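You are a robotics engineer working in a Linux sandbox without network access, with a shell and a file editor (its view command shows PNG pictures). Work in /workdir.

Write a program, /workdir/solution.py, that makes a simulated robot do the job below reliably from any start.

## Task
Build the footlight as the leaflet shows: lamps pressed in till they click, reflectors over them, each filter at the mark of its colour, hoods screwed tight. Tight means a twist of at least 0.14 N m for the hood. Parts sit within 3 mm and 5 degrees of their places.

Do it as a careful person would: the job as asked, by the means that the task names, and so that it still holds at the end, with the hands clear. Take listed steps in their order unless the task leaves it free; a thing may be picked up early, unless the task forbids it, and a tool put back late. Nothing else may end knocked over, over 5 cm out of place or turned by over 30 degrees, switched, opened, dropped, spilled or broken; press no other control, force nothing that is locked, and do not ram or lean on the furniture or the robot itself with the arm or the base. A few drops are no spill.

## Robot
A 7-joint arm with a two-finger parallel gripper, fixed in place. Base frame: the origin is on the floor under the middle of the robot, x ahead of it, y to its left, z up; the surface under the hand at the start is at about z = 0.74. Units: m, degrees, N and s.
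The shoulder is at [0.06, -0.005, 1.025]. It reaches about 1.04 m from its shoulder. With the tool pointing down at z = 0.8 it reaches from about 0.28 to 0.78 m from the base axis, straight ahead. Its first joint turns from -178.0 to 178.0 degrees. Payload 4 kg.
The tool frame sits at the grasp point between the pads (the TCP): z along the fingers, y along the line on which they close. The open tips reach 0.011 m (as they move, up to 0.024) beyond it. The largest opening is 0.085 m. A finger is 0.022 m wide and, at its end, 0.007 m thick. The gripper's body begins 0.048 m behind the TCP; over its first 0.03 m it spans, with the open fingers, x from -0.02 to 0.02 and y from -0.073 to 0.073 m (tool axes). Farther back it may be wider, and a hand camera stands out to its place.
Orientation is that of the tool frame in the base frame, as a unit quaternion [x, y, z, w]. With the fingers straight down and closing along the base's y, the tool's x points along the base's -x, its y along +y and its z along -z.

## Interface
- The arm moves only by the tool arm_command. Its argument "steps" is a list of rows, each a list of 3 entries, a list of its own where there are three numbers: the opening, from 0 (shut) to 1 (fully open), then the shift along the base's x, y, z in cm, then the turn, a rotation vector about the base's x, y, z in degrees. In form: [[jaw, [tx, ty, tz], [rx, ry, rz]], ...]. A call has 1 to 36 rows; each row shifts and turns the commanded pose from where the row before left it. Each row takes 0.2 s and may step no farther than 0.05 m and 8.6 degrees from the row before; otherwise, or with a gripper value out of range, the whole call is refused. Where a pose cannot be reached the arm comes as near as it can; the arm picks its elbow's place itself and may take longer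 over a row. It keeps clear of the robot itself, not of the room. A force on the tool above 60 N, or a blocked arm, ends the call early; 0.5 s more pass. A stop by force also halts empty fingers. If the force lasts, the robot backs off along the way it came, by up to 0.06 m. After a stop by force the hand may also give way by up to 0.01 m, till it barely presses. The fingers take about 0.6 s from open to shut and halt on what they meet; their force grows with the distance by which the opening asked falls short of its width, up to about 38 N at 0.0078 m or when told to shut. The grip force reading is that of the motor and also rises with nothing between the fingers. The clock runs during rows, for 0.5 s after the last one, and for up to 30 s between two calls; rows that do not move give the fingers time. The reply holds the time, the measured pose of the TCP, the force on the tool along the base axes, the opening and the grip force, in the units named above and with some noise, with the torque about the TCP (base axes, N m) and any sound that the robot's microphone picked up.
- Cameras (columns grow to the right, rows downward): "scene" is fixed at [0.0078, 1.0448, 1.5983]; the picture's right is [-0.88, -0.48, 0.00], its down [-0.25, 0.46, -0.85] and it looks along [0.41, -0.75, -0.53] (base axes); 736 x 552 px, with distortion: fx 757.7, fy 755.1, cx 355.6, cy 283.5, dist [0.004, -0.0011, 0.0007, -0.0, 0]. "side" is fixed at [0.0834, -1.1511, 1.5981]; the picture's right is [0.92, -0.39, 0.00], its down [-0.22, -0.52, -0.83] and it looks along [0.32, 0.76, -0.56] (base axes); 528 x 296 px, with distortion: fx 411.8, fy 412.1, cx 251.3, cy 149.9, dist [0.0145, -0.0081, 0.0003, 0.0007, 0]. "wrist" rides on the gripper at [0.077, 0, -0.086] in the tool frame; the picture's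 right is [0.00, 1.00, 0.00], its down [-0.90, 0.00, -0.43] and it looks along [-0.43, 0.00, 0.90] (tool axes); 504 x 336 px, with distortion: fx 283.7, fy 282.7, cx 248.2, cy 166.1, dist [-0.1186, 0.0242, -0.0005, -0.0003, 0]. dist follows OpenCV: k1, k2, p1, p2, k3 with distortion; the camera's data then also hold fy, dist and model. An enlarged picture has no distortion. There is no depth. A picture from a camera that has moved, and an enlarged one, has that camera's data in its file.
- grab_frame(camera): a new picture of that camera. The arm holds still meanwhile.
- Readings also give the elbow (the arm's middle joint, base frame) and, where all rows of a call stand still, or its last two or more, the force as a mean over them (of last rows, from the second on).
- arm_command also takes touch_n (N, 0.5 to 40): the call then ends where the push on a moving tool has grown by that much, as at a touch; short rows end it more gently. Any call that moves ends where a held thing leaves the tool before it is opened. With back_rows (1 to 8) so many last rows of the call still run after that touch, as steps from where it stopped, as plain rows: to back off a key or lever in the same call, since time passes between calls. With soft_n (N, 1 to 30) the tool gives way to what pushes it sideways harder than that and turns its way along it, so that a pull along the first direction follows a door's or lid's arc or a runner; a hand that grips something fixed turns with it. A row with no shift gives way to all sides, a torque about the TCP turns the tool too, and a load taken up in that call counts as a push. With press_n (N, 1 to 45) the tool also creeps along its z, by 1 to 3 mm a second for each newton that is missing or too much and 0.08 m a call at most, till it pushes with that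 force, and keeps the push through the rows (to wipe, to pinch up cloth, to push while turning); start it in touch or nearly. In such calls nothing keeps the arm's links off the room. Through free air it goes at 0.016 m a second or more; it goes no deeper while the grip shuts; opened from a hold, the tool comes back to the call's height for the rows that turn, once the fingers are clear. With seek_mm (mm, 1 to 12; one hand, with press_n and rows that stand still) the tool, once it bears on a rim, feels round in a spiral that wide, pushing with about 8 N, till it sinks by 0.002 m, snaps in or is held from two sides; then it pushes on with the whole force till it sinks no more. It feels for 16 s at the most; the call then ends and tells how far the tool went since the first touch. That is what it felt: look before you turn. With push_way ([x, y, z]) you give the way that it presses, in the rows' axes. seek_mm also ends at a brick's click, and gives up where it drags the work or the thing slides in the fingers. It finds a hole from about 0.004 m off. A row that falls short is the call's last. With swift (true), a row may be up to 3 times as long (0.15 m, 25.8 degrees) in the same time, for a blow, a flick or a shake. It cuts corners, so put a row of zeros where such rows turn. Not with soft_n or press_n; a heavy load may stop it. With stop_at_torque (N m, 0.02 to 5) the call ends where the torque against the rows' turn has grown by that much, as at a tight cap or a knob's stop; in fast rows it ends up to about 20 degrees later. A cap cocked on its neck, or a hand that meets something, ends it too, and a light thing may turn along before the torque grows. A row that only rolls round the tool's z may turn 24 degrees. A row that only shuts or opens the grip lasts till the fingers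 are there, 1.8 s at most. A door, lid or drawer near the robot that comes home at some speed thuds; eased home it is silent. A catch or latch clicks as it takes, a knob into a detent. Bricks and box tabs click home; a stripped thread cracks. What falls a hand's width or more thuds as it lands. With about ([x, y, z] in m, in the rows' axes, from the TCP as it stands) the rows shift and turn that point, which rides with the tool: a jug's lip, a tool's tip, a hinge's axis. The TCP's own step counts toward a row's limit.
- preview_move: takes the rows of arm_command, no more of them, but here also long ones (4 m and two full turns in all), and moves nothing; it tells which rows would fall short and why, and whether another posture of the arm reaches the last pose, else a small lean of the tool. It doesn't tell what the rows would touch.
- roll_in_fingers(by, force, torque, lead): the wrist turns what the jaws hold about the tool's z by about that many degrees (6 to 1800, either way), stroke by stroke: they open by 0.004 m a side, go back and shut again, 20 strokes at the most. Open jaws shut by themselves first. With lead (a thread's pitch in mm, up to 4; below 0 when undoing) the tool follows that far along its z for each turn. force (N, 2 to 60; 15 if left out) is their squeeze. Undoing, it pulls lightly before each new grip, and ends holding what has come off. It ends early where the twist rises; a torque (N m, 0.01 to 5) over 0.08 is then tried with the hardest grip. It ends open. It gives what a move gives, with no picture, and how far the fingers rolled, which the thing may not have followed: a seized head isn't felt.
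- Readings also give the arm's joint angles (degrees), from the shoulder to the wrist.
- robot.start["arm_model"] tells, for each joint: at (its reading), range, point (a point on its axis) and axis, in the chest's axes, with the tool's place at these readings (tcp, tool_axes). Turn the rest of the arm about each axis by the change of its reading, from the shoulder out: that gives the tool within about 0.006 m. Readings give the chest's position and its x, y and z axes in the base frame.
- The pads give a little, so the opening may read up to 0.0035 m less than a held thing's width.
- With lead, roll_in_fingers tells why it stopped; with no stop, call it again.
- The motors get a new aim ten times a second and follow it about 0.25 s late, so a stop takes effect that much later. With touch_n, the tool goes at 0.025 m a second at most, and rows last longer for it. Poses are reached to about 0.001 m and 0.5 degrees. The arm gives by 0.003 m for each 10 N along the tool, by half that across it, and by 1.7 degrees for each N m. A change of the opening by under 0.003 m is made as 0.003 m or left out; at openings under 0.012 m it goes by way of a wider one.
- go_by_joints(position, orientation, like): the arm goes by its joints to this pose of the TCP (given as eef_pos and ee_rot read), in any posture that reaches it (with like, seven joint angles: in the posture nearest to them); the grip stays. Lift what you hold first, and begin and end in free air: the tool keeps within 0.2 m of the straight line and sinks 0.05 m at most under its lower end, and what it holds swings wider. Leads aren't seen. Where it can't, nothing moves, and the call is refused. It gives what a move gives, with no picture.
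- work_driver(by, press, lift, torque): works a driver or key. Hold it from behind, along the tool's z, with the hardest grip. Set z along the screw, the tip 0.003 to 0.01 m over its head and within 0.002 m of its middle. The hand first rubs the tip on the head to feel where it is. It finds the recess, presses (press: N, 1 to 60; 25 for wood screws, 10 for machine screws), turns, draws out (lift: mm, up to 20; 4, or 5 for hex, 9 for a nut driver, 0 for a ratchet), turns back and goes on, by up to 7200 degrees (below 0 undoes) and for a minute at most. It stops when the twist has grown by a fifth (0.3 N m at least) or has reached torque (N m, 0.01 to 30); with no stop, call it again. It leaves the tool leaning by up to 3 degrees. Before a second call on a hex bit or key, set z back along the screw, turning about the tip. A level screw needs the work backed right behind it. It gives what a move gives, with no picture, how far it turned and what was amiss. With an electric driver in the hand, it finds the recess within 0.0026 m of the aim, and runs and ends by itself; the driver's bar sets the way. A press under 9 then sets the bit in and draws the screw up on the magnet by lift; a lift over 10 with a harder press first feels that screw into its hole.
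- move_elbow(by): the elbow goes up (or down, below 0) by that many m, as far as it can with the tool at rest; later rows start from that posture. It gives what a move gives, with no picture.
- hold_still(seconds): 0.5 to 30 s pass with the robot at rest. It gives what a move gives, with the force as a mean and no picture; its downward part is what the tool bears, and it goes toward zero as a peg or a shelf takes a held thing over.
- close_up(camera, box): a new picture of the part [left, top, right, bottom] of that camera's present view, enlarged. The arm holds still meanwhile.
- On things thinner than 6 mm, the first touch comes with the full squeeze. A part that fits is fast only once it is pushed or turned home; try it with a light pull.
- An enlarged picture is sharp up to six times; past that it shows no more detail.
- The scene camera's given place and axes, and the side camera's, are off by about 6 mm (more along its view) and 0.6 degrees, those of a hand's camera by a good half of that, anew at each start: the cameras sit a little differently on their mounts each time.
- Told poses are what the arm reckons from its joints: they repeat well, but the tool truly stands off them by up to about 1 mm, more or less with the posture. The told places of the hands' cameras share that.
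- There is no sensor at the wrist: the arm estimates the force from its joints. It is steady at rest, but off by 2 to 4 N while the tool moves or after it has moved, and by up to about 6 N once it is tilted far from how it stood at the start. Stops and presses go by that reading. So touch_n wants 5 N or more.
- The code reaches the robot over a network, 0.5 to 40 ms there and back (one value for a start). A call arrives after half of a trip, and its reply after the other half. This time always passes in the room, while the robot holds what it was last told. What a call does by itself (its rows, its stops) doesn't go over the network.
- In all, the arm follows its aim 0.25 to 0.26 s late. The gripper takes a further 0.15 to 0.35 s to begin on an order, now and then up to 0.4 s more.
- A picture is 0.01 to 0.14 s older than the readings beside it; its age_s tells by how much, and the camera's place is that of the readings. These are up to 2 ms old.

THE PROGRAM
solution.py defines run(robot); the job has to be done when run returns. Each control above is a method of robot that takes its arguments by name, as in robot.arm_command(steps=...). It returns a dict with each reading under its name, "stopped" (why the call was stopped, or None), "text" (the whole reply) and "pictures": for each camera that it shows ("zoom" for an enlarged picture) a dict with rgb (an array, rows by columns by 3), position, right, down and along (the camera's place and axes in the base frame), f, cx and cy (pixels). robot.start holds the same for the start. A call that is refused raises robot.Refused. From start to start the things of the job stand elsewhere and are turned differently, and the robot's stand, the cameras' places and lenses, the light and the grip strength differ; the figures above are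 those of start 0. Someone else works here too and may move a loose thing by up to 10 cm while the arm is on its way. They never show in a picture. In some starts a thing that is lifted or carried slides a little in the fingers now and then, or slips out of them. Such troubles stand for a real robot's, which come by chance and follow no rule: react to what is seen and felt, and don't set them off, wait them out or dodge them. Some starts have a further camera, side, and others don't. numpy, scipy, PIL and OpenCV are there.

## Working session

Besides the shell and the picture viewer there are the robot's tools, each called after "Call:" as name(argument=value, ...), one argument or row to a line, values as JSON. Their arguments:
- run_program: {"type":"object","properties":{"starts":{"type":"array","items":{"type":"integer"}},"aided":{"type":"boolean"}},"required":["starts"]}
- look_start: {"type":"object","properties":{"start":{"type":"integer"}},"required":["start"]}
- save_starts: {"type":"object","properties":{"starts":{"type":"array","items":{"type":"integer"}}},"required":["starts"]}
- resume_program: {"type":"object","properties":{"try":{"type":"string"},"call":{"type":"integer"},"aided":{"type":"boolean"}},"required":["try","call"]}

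Start 0 reads:
t: 0.0
eef_pos: [0.4501, -0.184, 1.0605]
ee_rot: [-0.001, 1.0, 0.001, 0.001]
force: [0.0, 0.0, 0.0]
moment: [0.0, 0.0, 0.0]
finger_gap: 0.0851
grasp_force: 0.1
joint angles: [5.0, 19.5, 43.5, 84.7, -13.5, 81.1, -140.9]
elbow: [0.204, 0.0059, 1.42]
chest position: [0.0, -0.0001, 1.025]
chest axes: [[1.0, 0.0, 0.0], [0.0, 1.0, 0.0], [0.0, 0.0, 1.0]]
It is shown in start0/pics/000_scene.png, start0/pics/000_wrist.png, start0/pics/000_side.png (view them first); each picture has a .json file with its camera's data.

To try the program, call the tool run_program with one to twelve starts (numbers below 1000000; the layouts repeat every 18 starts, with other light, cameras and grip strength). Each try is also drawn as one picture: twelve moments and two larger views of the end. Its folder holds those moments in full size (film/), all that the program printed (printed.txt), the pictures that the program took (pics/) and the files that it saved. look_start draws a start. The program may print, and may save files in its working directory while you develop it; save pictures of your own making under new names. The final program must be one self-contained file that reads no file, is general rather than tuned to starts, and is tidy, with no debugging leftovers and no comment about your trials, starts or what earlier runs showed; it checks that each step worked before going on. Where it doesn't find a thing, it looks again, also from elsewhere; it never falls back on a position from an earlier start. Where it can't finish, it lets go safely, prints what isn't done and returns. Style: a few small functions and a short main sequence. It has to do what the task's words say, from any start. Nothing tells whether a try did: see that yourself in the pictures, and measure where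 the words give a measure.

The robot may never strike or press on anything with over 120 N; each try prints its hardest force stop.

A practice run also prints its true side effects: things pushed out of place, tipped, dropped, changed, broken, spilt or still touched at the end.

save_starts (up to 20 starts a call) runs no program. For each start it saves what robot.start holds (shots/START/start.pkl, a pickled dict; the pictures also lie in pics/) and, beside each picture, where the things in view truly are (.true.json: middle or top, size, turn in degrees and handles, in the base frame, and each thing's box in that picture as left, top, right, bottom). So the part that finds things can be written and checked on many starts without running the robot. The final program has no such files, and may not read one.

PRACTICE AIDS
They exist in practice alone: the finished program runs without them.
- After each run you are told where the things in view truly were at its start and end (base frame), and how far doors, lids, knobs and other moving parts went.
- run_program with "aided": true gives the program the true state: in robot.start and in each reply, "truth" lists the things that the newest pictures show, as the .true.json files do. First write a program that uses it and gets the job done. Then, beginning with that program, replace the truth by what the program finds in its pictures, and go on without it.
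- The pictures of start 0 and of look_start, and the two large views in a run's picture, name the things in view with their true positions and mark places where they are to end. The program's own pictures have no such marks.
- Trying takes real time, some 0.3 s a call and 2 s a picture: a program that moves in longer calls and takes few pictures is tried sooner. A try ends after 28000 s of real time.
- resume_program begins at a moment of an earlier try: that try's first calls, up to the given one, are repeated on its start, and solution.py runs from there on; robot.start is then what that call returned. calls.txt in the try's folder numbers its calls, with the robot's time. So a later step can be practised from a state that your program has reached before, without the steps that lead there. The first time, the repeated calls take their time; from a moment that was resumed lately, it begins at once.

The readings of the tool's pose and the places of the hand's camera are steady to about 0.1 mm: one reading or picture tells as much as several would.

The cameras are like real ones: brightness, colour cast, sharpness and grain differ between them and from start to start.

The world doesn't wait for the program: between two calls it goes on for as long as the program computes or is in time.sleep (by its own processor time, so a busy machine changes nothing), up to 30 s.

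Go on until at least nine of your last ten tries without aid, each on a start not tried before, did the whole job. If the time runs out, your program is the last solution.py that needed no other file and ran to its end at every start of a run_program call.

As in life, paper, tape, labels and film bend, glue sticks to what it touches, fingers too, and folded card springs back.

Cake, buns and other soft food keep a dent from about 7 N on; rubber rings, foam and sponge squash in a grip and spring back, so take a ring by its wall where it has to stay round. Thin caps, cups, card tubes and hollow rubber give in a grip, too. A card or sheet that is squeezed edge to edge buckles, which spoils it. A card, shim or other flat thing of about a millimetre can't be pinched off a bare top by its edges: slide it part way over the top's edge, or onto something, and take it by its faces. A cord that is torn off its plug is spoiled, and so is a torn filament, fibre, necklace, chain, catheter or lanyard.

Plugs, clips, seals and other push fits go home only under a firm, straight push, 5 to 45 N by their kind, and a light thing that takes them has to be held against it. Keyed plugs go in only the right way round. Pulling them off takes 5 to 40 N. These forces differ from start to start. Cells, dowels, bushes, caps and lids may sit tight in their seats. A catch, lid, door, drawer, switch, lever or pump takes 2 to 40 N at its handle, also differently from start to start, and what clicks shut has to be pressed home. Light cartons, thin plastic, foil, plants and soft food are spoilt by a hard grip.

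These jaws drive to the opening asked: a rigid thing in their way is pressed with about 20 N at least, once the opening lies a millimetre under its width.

```bash
cd /workdir; ls -laR . | head -50; cat start0/pics/*.json; nproc; free -g; python3 -c "import cv2, scipy, numpy; print(cv2.__version__, scipy.__version__, numpy.__version__)"
```

```text
.:
total 16
drwxr-xr-x  4 agent agent 4096 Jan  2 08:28 .
drwxr-xr-x 22 root  root  4096 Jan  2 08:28 ..
drwxr-xr-x  2 agent agent 4096 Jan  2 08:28 pics
drwxr-xr-x  3 agent agent 4096 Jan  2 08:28 start0

./pics:
total 8
drwxr-xr-x 2 agent agent 4096 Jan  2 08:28 .
drwxr-xr-x 4 agent agent 4096 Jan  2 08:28 ..

./start0:
total 12
drwxr-xr-x 3 agent agent 4096 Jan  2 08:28 .
drwxr-xr-x 4 agent agent 4096 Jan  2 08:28 ..
drwxr-xr-x 2 agent agent 4096 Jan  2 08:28 pics

./start0/pics:
total 1100
drwxr-xr-x 2 agent agent   4096 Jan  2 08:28 .
drwxr-xr-x 3 agent agent   4096 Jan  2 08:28 ..
-rw-r--r-- 1 agent agent    274 Jan  1  1970 000_scene.json
-rw-r--r-- 1 agent agent 590294 Jan  1  1970 000_scene.png
-rw-r--r-- 1 agent agent    276 Jan  1  1970 000_side.json
-rw-r--r-- 1 agent agent 260610 Jan  1  1970 000_side.png
-rw-r--r-- 1 agent agent    272 Jan  1  1970 000_wrist.json
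-rw-r--r-- 1 agent agent 249157 Jan  1  1970 000_wrist.png
{"position": [0.0078, 1.0448, 1.5983], "right": [-0.8786, -0.4776, 0.0], "down": [-0.2509, 0.4615, -0.8509], "along": [0.4064, -0.7476, -0.5253], "f": 757.7, "cx": 355.6, "cy": 283.5, "fy": 755.1, "dist": [0.004, -0.0011, 0.0007, -0.0, 0], "model": "radial", "age_s": 0.126}{"position": [0.0834, -1.1511, 1.5981], "right": [0.9224, -0.3862, 0.0], "down": [-0.216, -0.5158, -0.8291], "along": [0.3202, 0.7647, -0.5591], "f": 411.8, "cx": 251.3, "cy": 149.9, "fy": 412.1, "dist": [0.0145, -0.0081, 0.0003, 0.0007, 0], "model": "radial", "age_s": 0.115}{"position": [0.3728, -0.1838, 1.1466], "right": [-0.003, 1.0, 0.0019], "down": [0.9019, 0.0019, 0.432], "along": [0.432, 0.0031, -0.9019], "f": 283.7, "cx": 248.2, "cy": 166.1, "fy": 282.7, "dist": [-0.1186, 0.0242, -0.0005, -0.0003, 0], "model": "radial", "age_s": 0.12}2
               total        used        free      shared  buff/cache   available
Mem:               3           0           3           0           0           3
Swap:              0           0           0
4.12.0 1.16.1 2.3.5
```

View /workdir/start0/pics/000_scene.png

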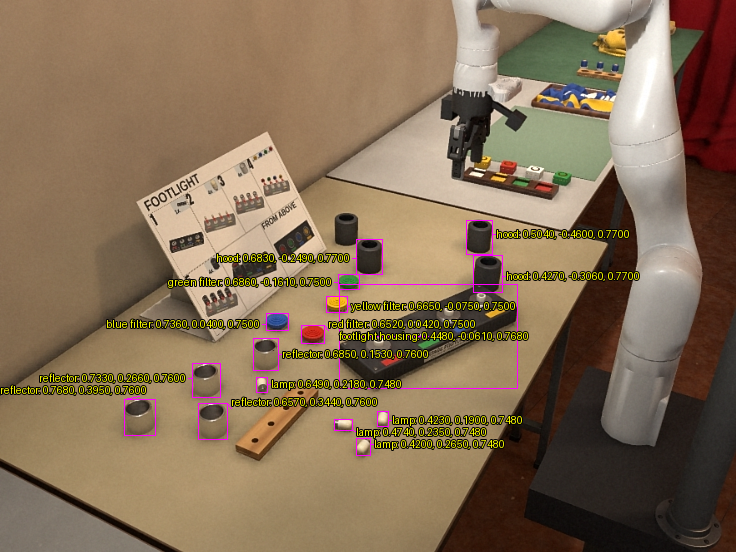

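View /workdir/start0/pics/000_wrist.png

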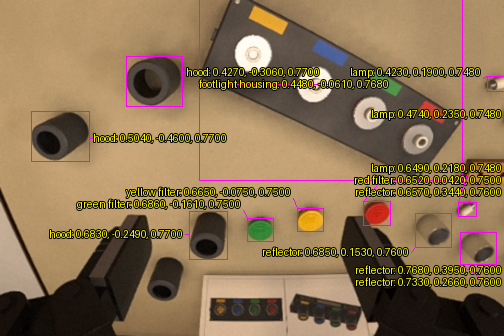

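View /workdir/start0/pics/000_side.png

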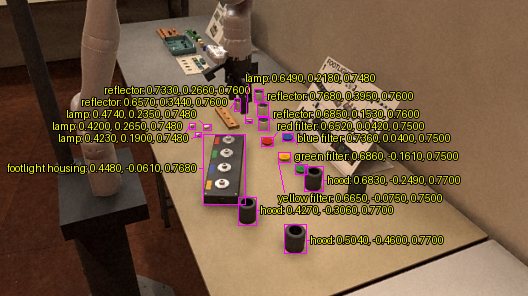

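Call:
save_starts(
  starts=[0,1,2,3,4,5,6,7,8,9,10,11,12,13,14,15,16,17],
)

```text
shots/0: start.pkl, pics/000_scene.true.json, pics/000_wrist.true.json, pics/000_side.true.json
shots/1: start.pkl, pics/000_scene.true.json, pics/000_wrist.true.json, pics/000_side.true.json
shots/2: start.pkl, pics/000_scene.true.json, pics/000_wrist.true.json, pics/000_side.true.json
shots/3: start.pkl, pics/000_scene.true.json, pics/000_wrist.true.json, pics/000_side.true.json
shots/4: start.pkl, pics/000_scene.true.json, pics/000_wrist.true.json, pics/000_side.true.json
shots/5: start.pkl, pics/000_scene.true.json, pics/000_wrist.true.json, pics/000_side.true.json
shots/6: start.pkl, pics/000_scene.true.json, pics/000_wrist.true.json, pics/000_side.true.json
shots/7: start.pkl, pics/000_scene.true.json, pics/000_wrist.true.json, pics/000_side.true.json
shots/8: start.pkl, pics/000_scene.true.json, pics/000_wrist.true.json, pics/000_side.true.json
shots/9: start.pkl, pics/000_scene.true.json, pics/000_wrist.true.json, pics/000_side.true.json
shots/10: start.pkl, pics/000_scene.true.json, pics/000_wrist.true.json, pics/000_side.true.json
shots/11: start.pkl, pics/000_scene.true.json, pics/000_wrist.true.json, pics/000_side.true.json
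shots/12: start.pkl, pics/000_scene.true.json, pics/000_wrist.true.json, pics/000_side.true.json
shots/13: start.pkl, pics/000_scene.true.json, pics/000_wrist.true.json, pics/000_side.true.json
shots/14: start.pkl, pics/000_scene.true.json, pics/000_wrist.true.json, pics/000_side.true.json
shots/15: start.pkl, pics/000_scene.true.json, pics/000_wrist.true.json, pics/000_side.true.json
shots/16: start.pkl, pics/000_scene.true.json, pics/000_wrist.true.json, pics/000_side.true.json
shots/17: start.pkl, pics/000_scene.true.json, pics/000_wrist.true.json, pics/000_side.true.json
```

```bash
cd /workdir; cat > solution.py <<'EOF'
import numpy as np, pickle
def run(robot):
    print(robot.start.keys())
    print(robot.start['text'])
    print(robot.start['arm_model'])
    for cam, box in [('scene',[125,125,335,335]),('scene',[135,130,245,240]),('scene',[205,125,315,235]),('scene',[165,225,275,335]),('scene',[230,190,340,300]),
                     ('scene',[330,270,530,400]),('scene',[320,390,420,470]),('scene',[220,370,340,470]),('scene',[240,260,370,380]),('scene',[440,205,530,300]),('scene',[110,350,240,450]),
                     ('wrist',[200,0,340,120]),('wrist',[190,260,390,336])]:
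        r = robot.close_up(camera=cam, box=box)
        print(r['text'])
        print({k:(v if k!='rgb' else v.shape) for k,v in r['pictures']['zoom'].items()})
EOF
```

```text
(no output)
```

Call:
run_program(
  starts=[0],
  aided=true,
)

```text
start 0: the program ran to its end; ended at 0 s after 13 calls; force stops 0; side effects: none; picture: runs/002_start0/film.png
truly, at the start (base frame, m): footlight housing middle [0.448, -0.061, 0.768], turned -115.0 degrees; reflector middle [0.657, 0.344, 0.76], turned 107.0 degrees; red filter middle [0.652, 0.042, 0.75], turned 114.0 degrees; reflector middle [0.685, 0.153, 0.76], turned -77.0 degrees; green filter middle [0.686, -0.161, 0.75], turned -70.0 degrees; reflector middle [0.768, 0.395, 0.76], turned 27.0 degrees; blue filter middle [0.736, 0.04, 0.75], turned -80.0 degrees; reflector middle [0.733, 0.266, 0.76], turned 59.0 degrees; yellow filter middle [0.665, -0.075, 0.75], turned -41.0 degrees; lamp middle [0.42, 0.265, 0.748], turned 90.0 degrees; hood middle [0.427, -0.306, 0.77], turned -136.0 degrees; lamp middle [0.423, 0.19, 0.748], turned 107.0 degrees; hood middle [0.504, -0.46, 0.77], turned 55.0 degrees; lamp middle [0.474, 0.235, 0.748], turned -162.0 degrees; hood middle [0.683, -0.249, 0.77], turned -129.0 degrees; lamp middle [0.649, 0.218, 0.748], turned -48.0 degrees
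truly, at the end (base frame, m): footlight housing middle [0.448, -0.061, 0.768], turned -115.0 degrees; reflector middle [0.657, 0.344, 0.76], turned 107.0 degrees; red filter middle [0.652, 0.042, 0.75], turned 114.0 degrees; reflector middle [0.685, 0.153, 0.76], turned -77.0 degrees; green filter middle [0.686, -0.161, 0.75], turned -70.0 degrees; reflector middle [0.768, 0.395, 0.76], turned 27.0 degrees; blue filter middle [0.736, 0.04, 0.75], turned -80.0 degrees; reflector middle [0.733, 0.266, 0.76], turned 59.0 degrees; yellow filter middle [0.665, -0.075, 0.75], turned -41.0 degrees; lamp middle [0.42, 0.265, 0.748], turned 90.0 degrees; hood middle [0.427, -0.306, 0.77], turned -136.0 degrees; lamp middle [0.423, 0.19, 0.748], turned 107.0 degrees; hood middle [0.504, -0.46, 0.77], turned 55.0 degrees; lamp middle [0.474, 0.235, 0.748], turned -162.0 degrees; hood middle [0.683, -0.249, 0.77], turned -129.0 degrees; lamp middle [0.649, 0.218, 0.748], turned -48.0 degrees
: 3775.0, 'cx': 719.5, 'cy': 467.7, 'age_s': 0.122, 'rgb': (550, 736, 3)}
3.68 times; it has an f, cx and cy of its own
{'position': array([0.0078, 1.0448, 1.5983]), 'right': array([-0.8786, -0.4776,  0.    ]), 'down': array([-0.2509,  0.4615, -0.8509]), 'along': array([ 0.4064, -0.7476, -0.5253]), 'f': 2789.3, 'cx': 94.1, 'cy': 84.9, 'age_s': 0.109, 'rgb': (550, 736, 3)}
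6.86 times; it has an f, cx and cy of its own
{'position': array([0.0078, 1.0448, 1.5983]), 'right': array([-0.8786, -0.4776,  0.    ]), 'down': array([-0.2509,  0.4615, -0.8509]), 'along': array([ 0.4064, -0.7476, -0.5253]), 'f': 5199.5, 'cx': 269.2, 'cy': -733.0, 'age_s': 0.105, 'rgb': (550, 736, 3)}
5.49 times; it has an f, cx and cy of its own
{'position': array([0.0078, 1.0448, 1.5983]), 'right': array([-0.8786, -0.4776,  0.    ]), 'down': array([-0.2509,  0.4615, -0.8509]), 'along': array([ 0.4064, -0.7476, -0.5253]), 'f': 4157.9, 'cx': 782.6, 'cy': -475.9, 'age_s': 0.112, 'rgb': (550, 736, 3)}
4.57 times; it has an f, cx and cy of its own
{'position': array([0.0078, 1.0448, 1.5983]), 'right': array([-0.8786, -0.4776,  0.    ]), 'down': array([-0.2509,  0.4615, -0.8509]), 'along': array([ 0.4064, -0.7476, -0.5253]), 'f': 3463.9, 'cx': 599.1, 'cy': 107.7, 'age_s': 0.132, 'rgb': (550, 736, 3)}
5.78 times; it has an f, cx and cy of its own
{'position': array([0.0078, 1.0448, 1.5983]), 'right': array([-0.8786, -0.4776,  0.    ]), 'down': array([-0.2509,  0.4615, -0.8509]), 'along': array([ 0.4064, -0.7476, -0.5253]), 'f': 4376.2, 'cx': -379.5, 'cy': 454.9, 'age_s': 0.119, 'rgb': (550, 736, 3)}
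5.49 times; it has an f, cx and cy of its own
{'position': array([0.0078, 1.0448, 1.5983]), 'right': array([-0.8786, -0.4776,  0.    ]), 'down': array([-0.2509,  0.4615, -0.8509]), 'along': array([ 0.4064, -0.7476, -0.5253]), 'f': 4157.9, 'cx': 1358.5, 'cy': -365.7, 'age_s': 0.105, 'rgb': (550, 736, 3)}
2.56 times; it has an f, cx and cy of its own
{'position': array([ 0.3728, -0.1838,  1.1466]), 'right': array([-0.0029,  1.    ,  0.0017]), 'down': array([0.9019, 0.0019, 0.432 ]), 'along': array([ 0.432 ,  0.0029, -0.9019]), 'f': 726.8, 'cx': 192.2, 'cy': 450.6, 'age_s': 0.119, 'rgb': (332, 504, 3)}
2.35 times; it has an f, cx and cy of its own
{'position': array([ 0.3728, -0.1838,  1.1466]), 'right': array([-0.0029,  1.    ,  0.0017]), 'down': array([0.9019, 0.0019, 0.432 ]), 'along': array([ 0.432 ,  0.0029, -0.9019]), 'f': 667.7, 'cx': 143.7, 'cy': -131.4, 'age_s': 0.116, 'rgb': (332, 504, 3)}
```

```bash
cd /workdir; ls -R runs | head -60; cat runs/002_start0/printed.txt | head -30; cat shots/0/pics/000_scene.true.json
```

```text
runs:
002_start0

runs/002_start0:
calls.txt
film
film.png
pics
printed.txt
solution.py

runs/002_start0/film:
00_0s.png
01_0s.png
02_0s.png
03_0s.png
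04_0s.png
05_0s.png
06_0s.png
07_0s.png
08_0s.png
09_0s.png
10_0s.png
11_0s.png

runs/002_start0/pics:
000_scene.json
000_scene.png
000_side.json
000_side.png
000_wrist.json
000_wrist.png
001_zoom.json
001_zoom.png
002_zoom.json
002_zoom.png
003_zoom.json
003_zoom.png
004_zoom.json
004_zoom.png
005_zoom.json
005_zoom.png
006_zoom.json
006_zoom.png
007_zoom.json
007_zoom.png
008_zoom.json
008_zoom.png
009_zoom.json
009_zoom.png
010_zoom.json
010_zoom.png
011_zoom.json
011_zoom.png
012_zoom.json
012_zoom.png
013_zoom.json
013_zoom.png
dict_keys(['stopped', 'text', 't', 'eef_pos', 'ee_rot', 'force', 'moment', 'finger_gap', 'grasp_force', 'joint angles', 'elbow', 'chest position', 'chest axes', 'truth', 'pictures', 'arm_model'])
t: 0.0
eef_pos: [0.4501, -0.184, 1.0605]
ee_rot: [-0.001, 1.0, 0.001, 0.001]
force: [0.0, 0.0, 0.0]
moment: [0.0, 0.0, 0.0]
finger_gap: 0.0851
grasp_force: 0.1
joint angles: [5.0, 19.5, 43.5, 84.7, -13.5, 81.1, -140.9]
elbow: [0.204, 0.0059, 1.42]
chest position: [0.0, -0.0001, 1.025]
chest axes: [[1.0, 0.0, 0.0], [0.0, 1.0, 0.0], [0.0, 0.0, 1.0]]
{'at': [5.01, 19.47, 43.51, 84.75, -13.54, 81.12, -140.92], 'range': [[-175.0, 175.0], [-126.0, 126.0], [-175.0, 175.0], [2.0, 145.0], [-175.0, 175.0], [-117.0, 117.0], [-175.0, 175.0]], 'point': [[0.06, 0.0, -0.1284], [0.0605, -0.0054, 0.0], [0.1309, -0.0056, 0.1984], [0.2044, 0.0055, 0.3952], [0.3683, -0.1189, 0.3616], [0.4499, -0.1846, 0.3452], [0.4502, -0.1842, 0.1778]], 'axis': [[0.0, 0.0, 1.0], [-0.0873, 0.9962, 0.0], [-0.332, -0.0291, -0.9428], [0.5833, 0.7792, -0.2294], [-0.7686, 0.6208, 0.1544], [0.6286, 0.7777, 0.002], [-0.0013, -0.0015, 1.0]], 'slides': [False, False, False, False, False, False, False], 'tcp': [0.4504, -0.1839, 0.0357], 'tool_axes': [[-1.0, -0.0024, -0.0013], [-0.0024, 1.0, 0.0015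], [0.0013, 0.0015, -1.0]]}
2.61 times; it has an f, cx and cy of its own
{'position': array([0.0078, 1.0448, 1.5983]), 'right': array([-0.8786, -0.4776,  0.    ]), 'down': array([-0.2509,  0.4615, -0.8509]), 'along': array([ 0.4064, -0.7476, -0.5253]), 'f': 1978.6, 'cx': 695.8, 'cy': 415.3, 'age_s': 0.133, 'rgb': (550, 736, 3)}
4.99 times; it has an f, cx and cy of its own
{'position': array([0.0078, 1.0448, 1.5983]), 'right': array([-0.8786, -0.4776,  0.    ]), 'down': array([-0.2509,  0.4615, -0.8509]), 'along': array([ 0.4064, -0.7476, -0.5253]), 'f': 3777.9, 'cx': 1193.5, 'cy': 768.1, 'age_s': 0.119, 'rgb': (550, 736, 3)}
4.99 times; it has an f, cx and cy of its own
{'position': array([0.0078, 1.0448, 1.5983]), 'right': array([-0.8786, -0.4776,  0.    ]), 'down': array([-0.2509,  0.4615, -0.8509]), 'along': array([ 0.4064, -0.7476, -0.5253]), 'f': 3777.9, 'cx': 844.5, 'cy': 793.1, 'age_s': 0.116, 'rgb': (550, 736, 3)}
4.99 times; it has an f, cx and cy of its own
{'position': array([0.0078, 1.0448, 1.5983]), 'right': array([-0.8786, -0.4776,  0.    ]), 'down': array([-0.2509,  0.4615, -0.8509]), 'along': array([ 0.4064, -0.7476, -0.5253]), 'f': 3777.9, 'cx': 1044.1, 'cy': 292.5, 'age_s': 0.102, 'rgb': (550, 736, 3)}
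4.98 times; it has an f, cx and cy of its own
{'position': array([0.0078, 1.0448, 1.5983]), 'right': array([-0.8786, -0.4776,  0.    ]), 'down': array([-0.2509,  0.4615, -0.8509]), 'along': array([ 0.4064, -0.7476, -0.5253]), 'f': 3775.0, 'cx': 719.5, 'cy': 467.7, 'age_s': 0.122, 'rgb': (550, 736, 3)}
3.68 times; it has an f, cx and cy of its own
{'position': array([0.0078, 1.0448, 1.5983]), 'right': array([-0.8786, -0.4776,  0.    ]), 'down': array([-0.2509,  0.4615, -0.8509]), 'along': array([ 0.4064, -0.7476, -0.5253]), 'f': 2789.3, 'cx': 94.1, 'cy': 84.9, 'age_s': 0.109, 'rgb': (550, 736, 3)}
6.86 times; it has an f, cx and cy of its own
{'position': array([0.0078, 1.0448, 1.5983]), 'right': array([-0.8786, -0.4776,  0.    ]), 'down': array([-0.2509,  0.4615, -0.8509]), 'along': array([ 0.4064, -0.7476, -0.5253]), 'f': 5199.5, 'cx': 269.2, 'cy': -733.0, 'age_s': 0.105, 'rgb': (550, 736, 3)}
5.49 times; it has an f, cx and cy of its own
{'position': array([0.0078, 1.0448, 1.5983]), 'right': array([-0.8786, -0.4776,  0.    ]), 'down': array([-0.2509,  0.4615, -0.8509]), 'along': array([ 0.4064, -0.7476, -0.5253]), 'f': 4157.9, 'cx': 782.6, 'cy': -475.9, 'age_s': 0.112, 'rgb': (550, 736, 3)}
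4.57 times; it has an f, cx and cy of its own
{"time_s": 0.0, "things": [{"name": "footlight housing", "centre": [0.448, -0.061, 0.768], "size": [0.36, 0.11, 0.057], "yaw": -115.0, "tilt": 0, "foot_top_z": [0.74, 0.797], "box": [339, 284, 517, 388]}, {"name": "reflector", "centre": [0.657, 0.344, 0.76], "size": [0.044, 0.044, 0.04], "yaw": 107.0, "tilt": 0, "foot_top_z": [0.74, 0.78], "box": [198, 403, 227, 439]}, {"name": "red filter", "centre": [0.652, 0.042, 0.75], "size": [0.044, 0.044, 0.02], "yaw": 114.0, "tilt": 0, "foot_top_z": [0.74, 0.759], "box": [301, 325, 324, 343]}, {"name": "reflector", "centre": [0.685, 0.153, 0.76], "size": [0.044, 0.044, 0.04], "yaw": -77.0, "tilt": 0, "foot_top_z": [0.74, 0.78], "box": [253, 338, 278, 370]}, {"name": "green filter", "centre": [0.686, -0.161, 0.75], "size": [0.044, 0.044, 0.02], "yaw": -70.0, "tilt": 0, "foot_top_z": [0.74, 0.759], "box": [338, 274, 359, 289]}, {"name": "reflector", "centre": [0.768, 0.395, 0.76], "size": [0.044, 0.044, 0.04], "yaw": 27.0, "tilt": 0, "foot_top_z": [0.74, 0.78], "box": [124, 399, 155, 435]}, {"name": "blue filter", "centre": [0.736, 0.04, 0.75], "size": [0.044, 0.044, 0.02], "yaw": -80.0, "tilt": 0, "foot_top_z": [0.74, 0.759], "box": [266, 313, 288, 330]}, {"name": "reflector", "centre": [0.733, 0.266, 0.76], "size": [0.044, 0.044, 0.04], "yaw": 59.0, "tilt": 0, "foot_top_z": [0.74, 0.78], "box": [192, 363, 220, 397]}, {"name": "yellow filter", "centre": [0.665, -0.075, 0.75], "size": [0.044, 0.044, 0.02], "yaw": -41.0, "tilt": 0, "foot_top_z": [0.74, 0.759], "box": [326, 296, 347, 312]}, {"name": "lamp", "centre": [0.42, 0.265, 0.748], "size": [0.016, 0.016, 0.03], "yaw": 90.0, "tilt": 90, "foot_top_z": [0.74, 0.756], "box": [356, 438, 370, 455]}, {"name": "hood", "centre": [0.427, -0.306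, 0.77], "size": [0.056, 0.056, 0.061], "yaw": -136.0, "tilt": 0, "foot_top_z": [0.74, 0.801], "box": [473, 255, 502, 292]}, {"name": "lamp", "centre": [0.423, 0.19, 0.748], "size": [0.016, 0.016, 0.03], "yaw": 107.0, "tilt": 90, "foot_top_z": [0.74, 0.756], "box": [377, 411, 388, 426]}, {"name": "hood", "centre": [0.504, -0.46, 0.77], "size": [0.056, 0.056, 0.061], "yaw": 55.0, "tilt": 0, "foot_top_z": [0.74, 0.801], "box": [466, 220, 492, 254]}, {"name": "lamp", "centre": [0.474, 0.235, 0.748], "size": [0.016, 0.016, 0.03], "yaw": -162.0, "tilt": 90, "foot_top_z": [0.74, 0.756], "box": [334, 419, 352, 430]}, {"name": "hood", "centre": [0.683, -0.249, 0.77], "size": [0.056, 0.056, 0.061], "yaw": -129.0, "tilt": 0, "foot_top_z": [0.74, 0.801], "box": [356, 239, 382, 274]}, {"name": "lamp", "centre": [0.649, 0.218, 0.748], "size": [0.016, 0.016, 0.03], "yaw": -48.0, "tilt": 90, "foot_top_z": [0.74, 0.756], "box": [256, 377, 267, 392]}]}
```

View /workdir/runs/002_start0/pics/001_zoom.png

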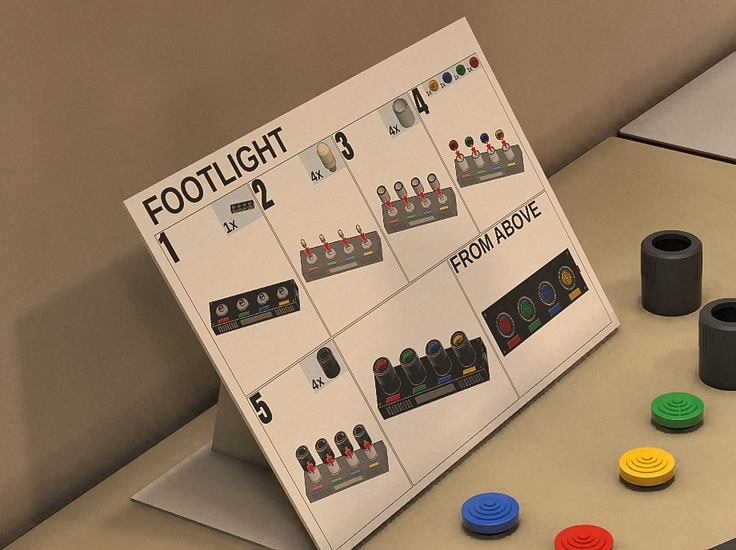

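View /workdir/runs/002_start0/pics/006_zoom.png

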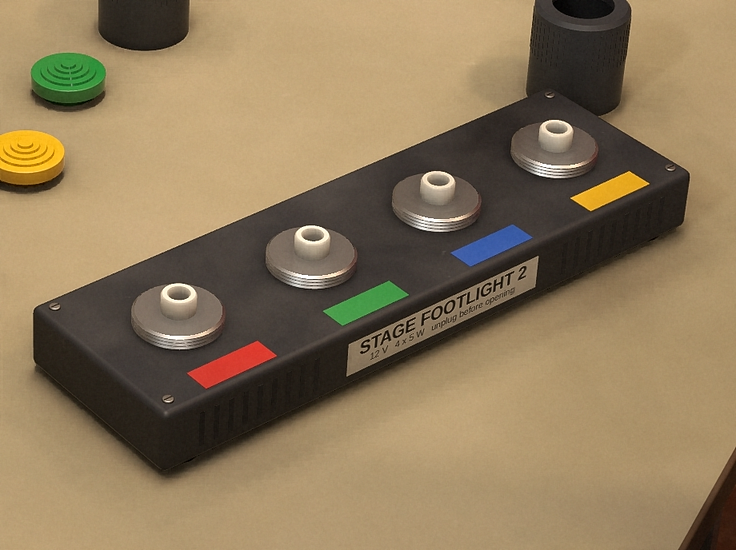

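```bash
cd /workdir; mkdir -p tmp; cat > tmp/mont.py <<'EOF'
import sys, cv2, numpy as np
def mont(files, out, cols, w=None):
    ims=[cv2.imread(f) if isinstance(f,str) else f for f in files]
    if w: ims=[cv2.resize(i,(w,int(i.shape[0]*w/i.shape[1])),interpolation=cv2.INTER_AREA) for i in ims]
    H=max(i.shape[0] for i in ims); W=max(i.shape[1] for i in ims)
    rows=(len(ims)+cols-1)//cols
    M=np.zeros((rows*H,cols*W,3),np.uint8)
    for k,i in enumerate(ims):
        M[(k//cols)*H:(k//cols)*H+i.shape[0],(k%cols)*W:(k%cols)*W+i.shape[1]]=i
    cv2.imwrite(out,M)
if __name__=='__main__':
    mont(sys.argv[4:],sys.argv[1],int(sys.argv[2]),int(sys.argv[3]) or None)
EOF
python3 tmp/mont.py tmp/a.png 2 0 runs/002_start0/pics/00{7,8,9}_zoom.png runs/002_start0/pics/01{0,1,2}_zoom.png
```

```text
(no output)
```

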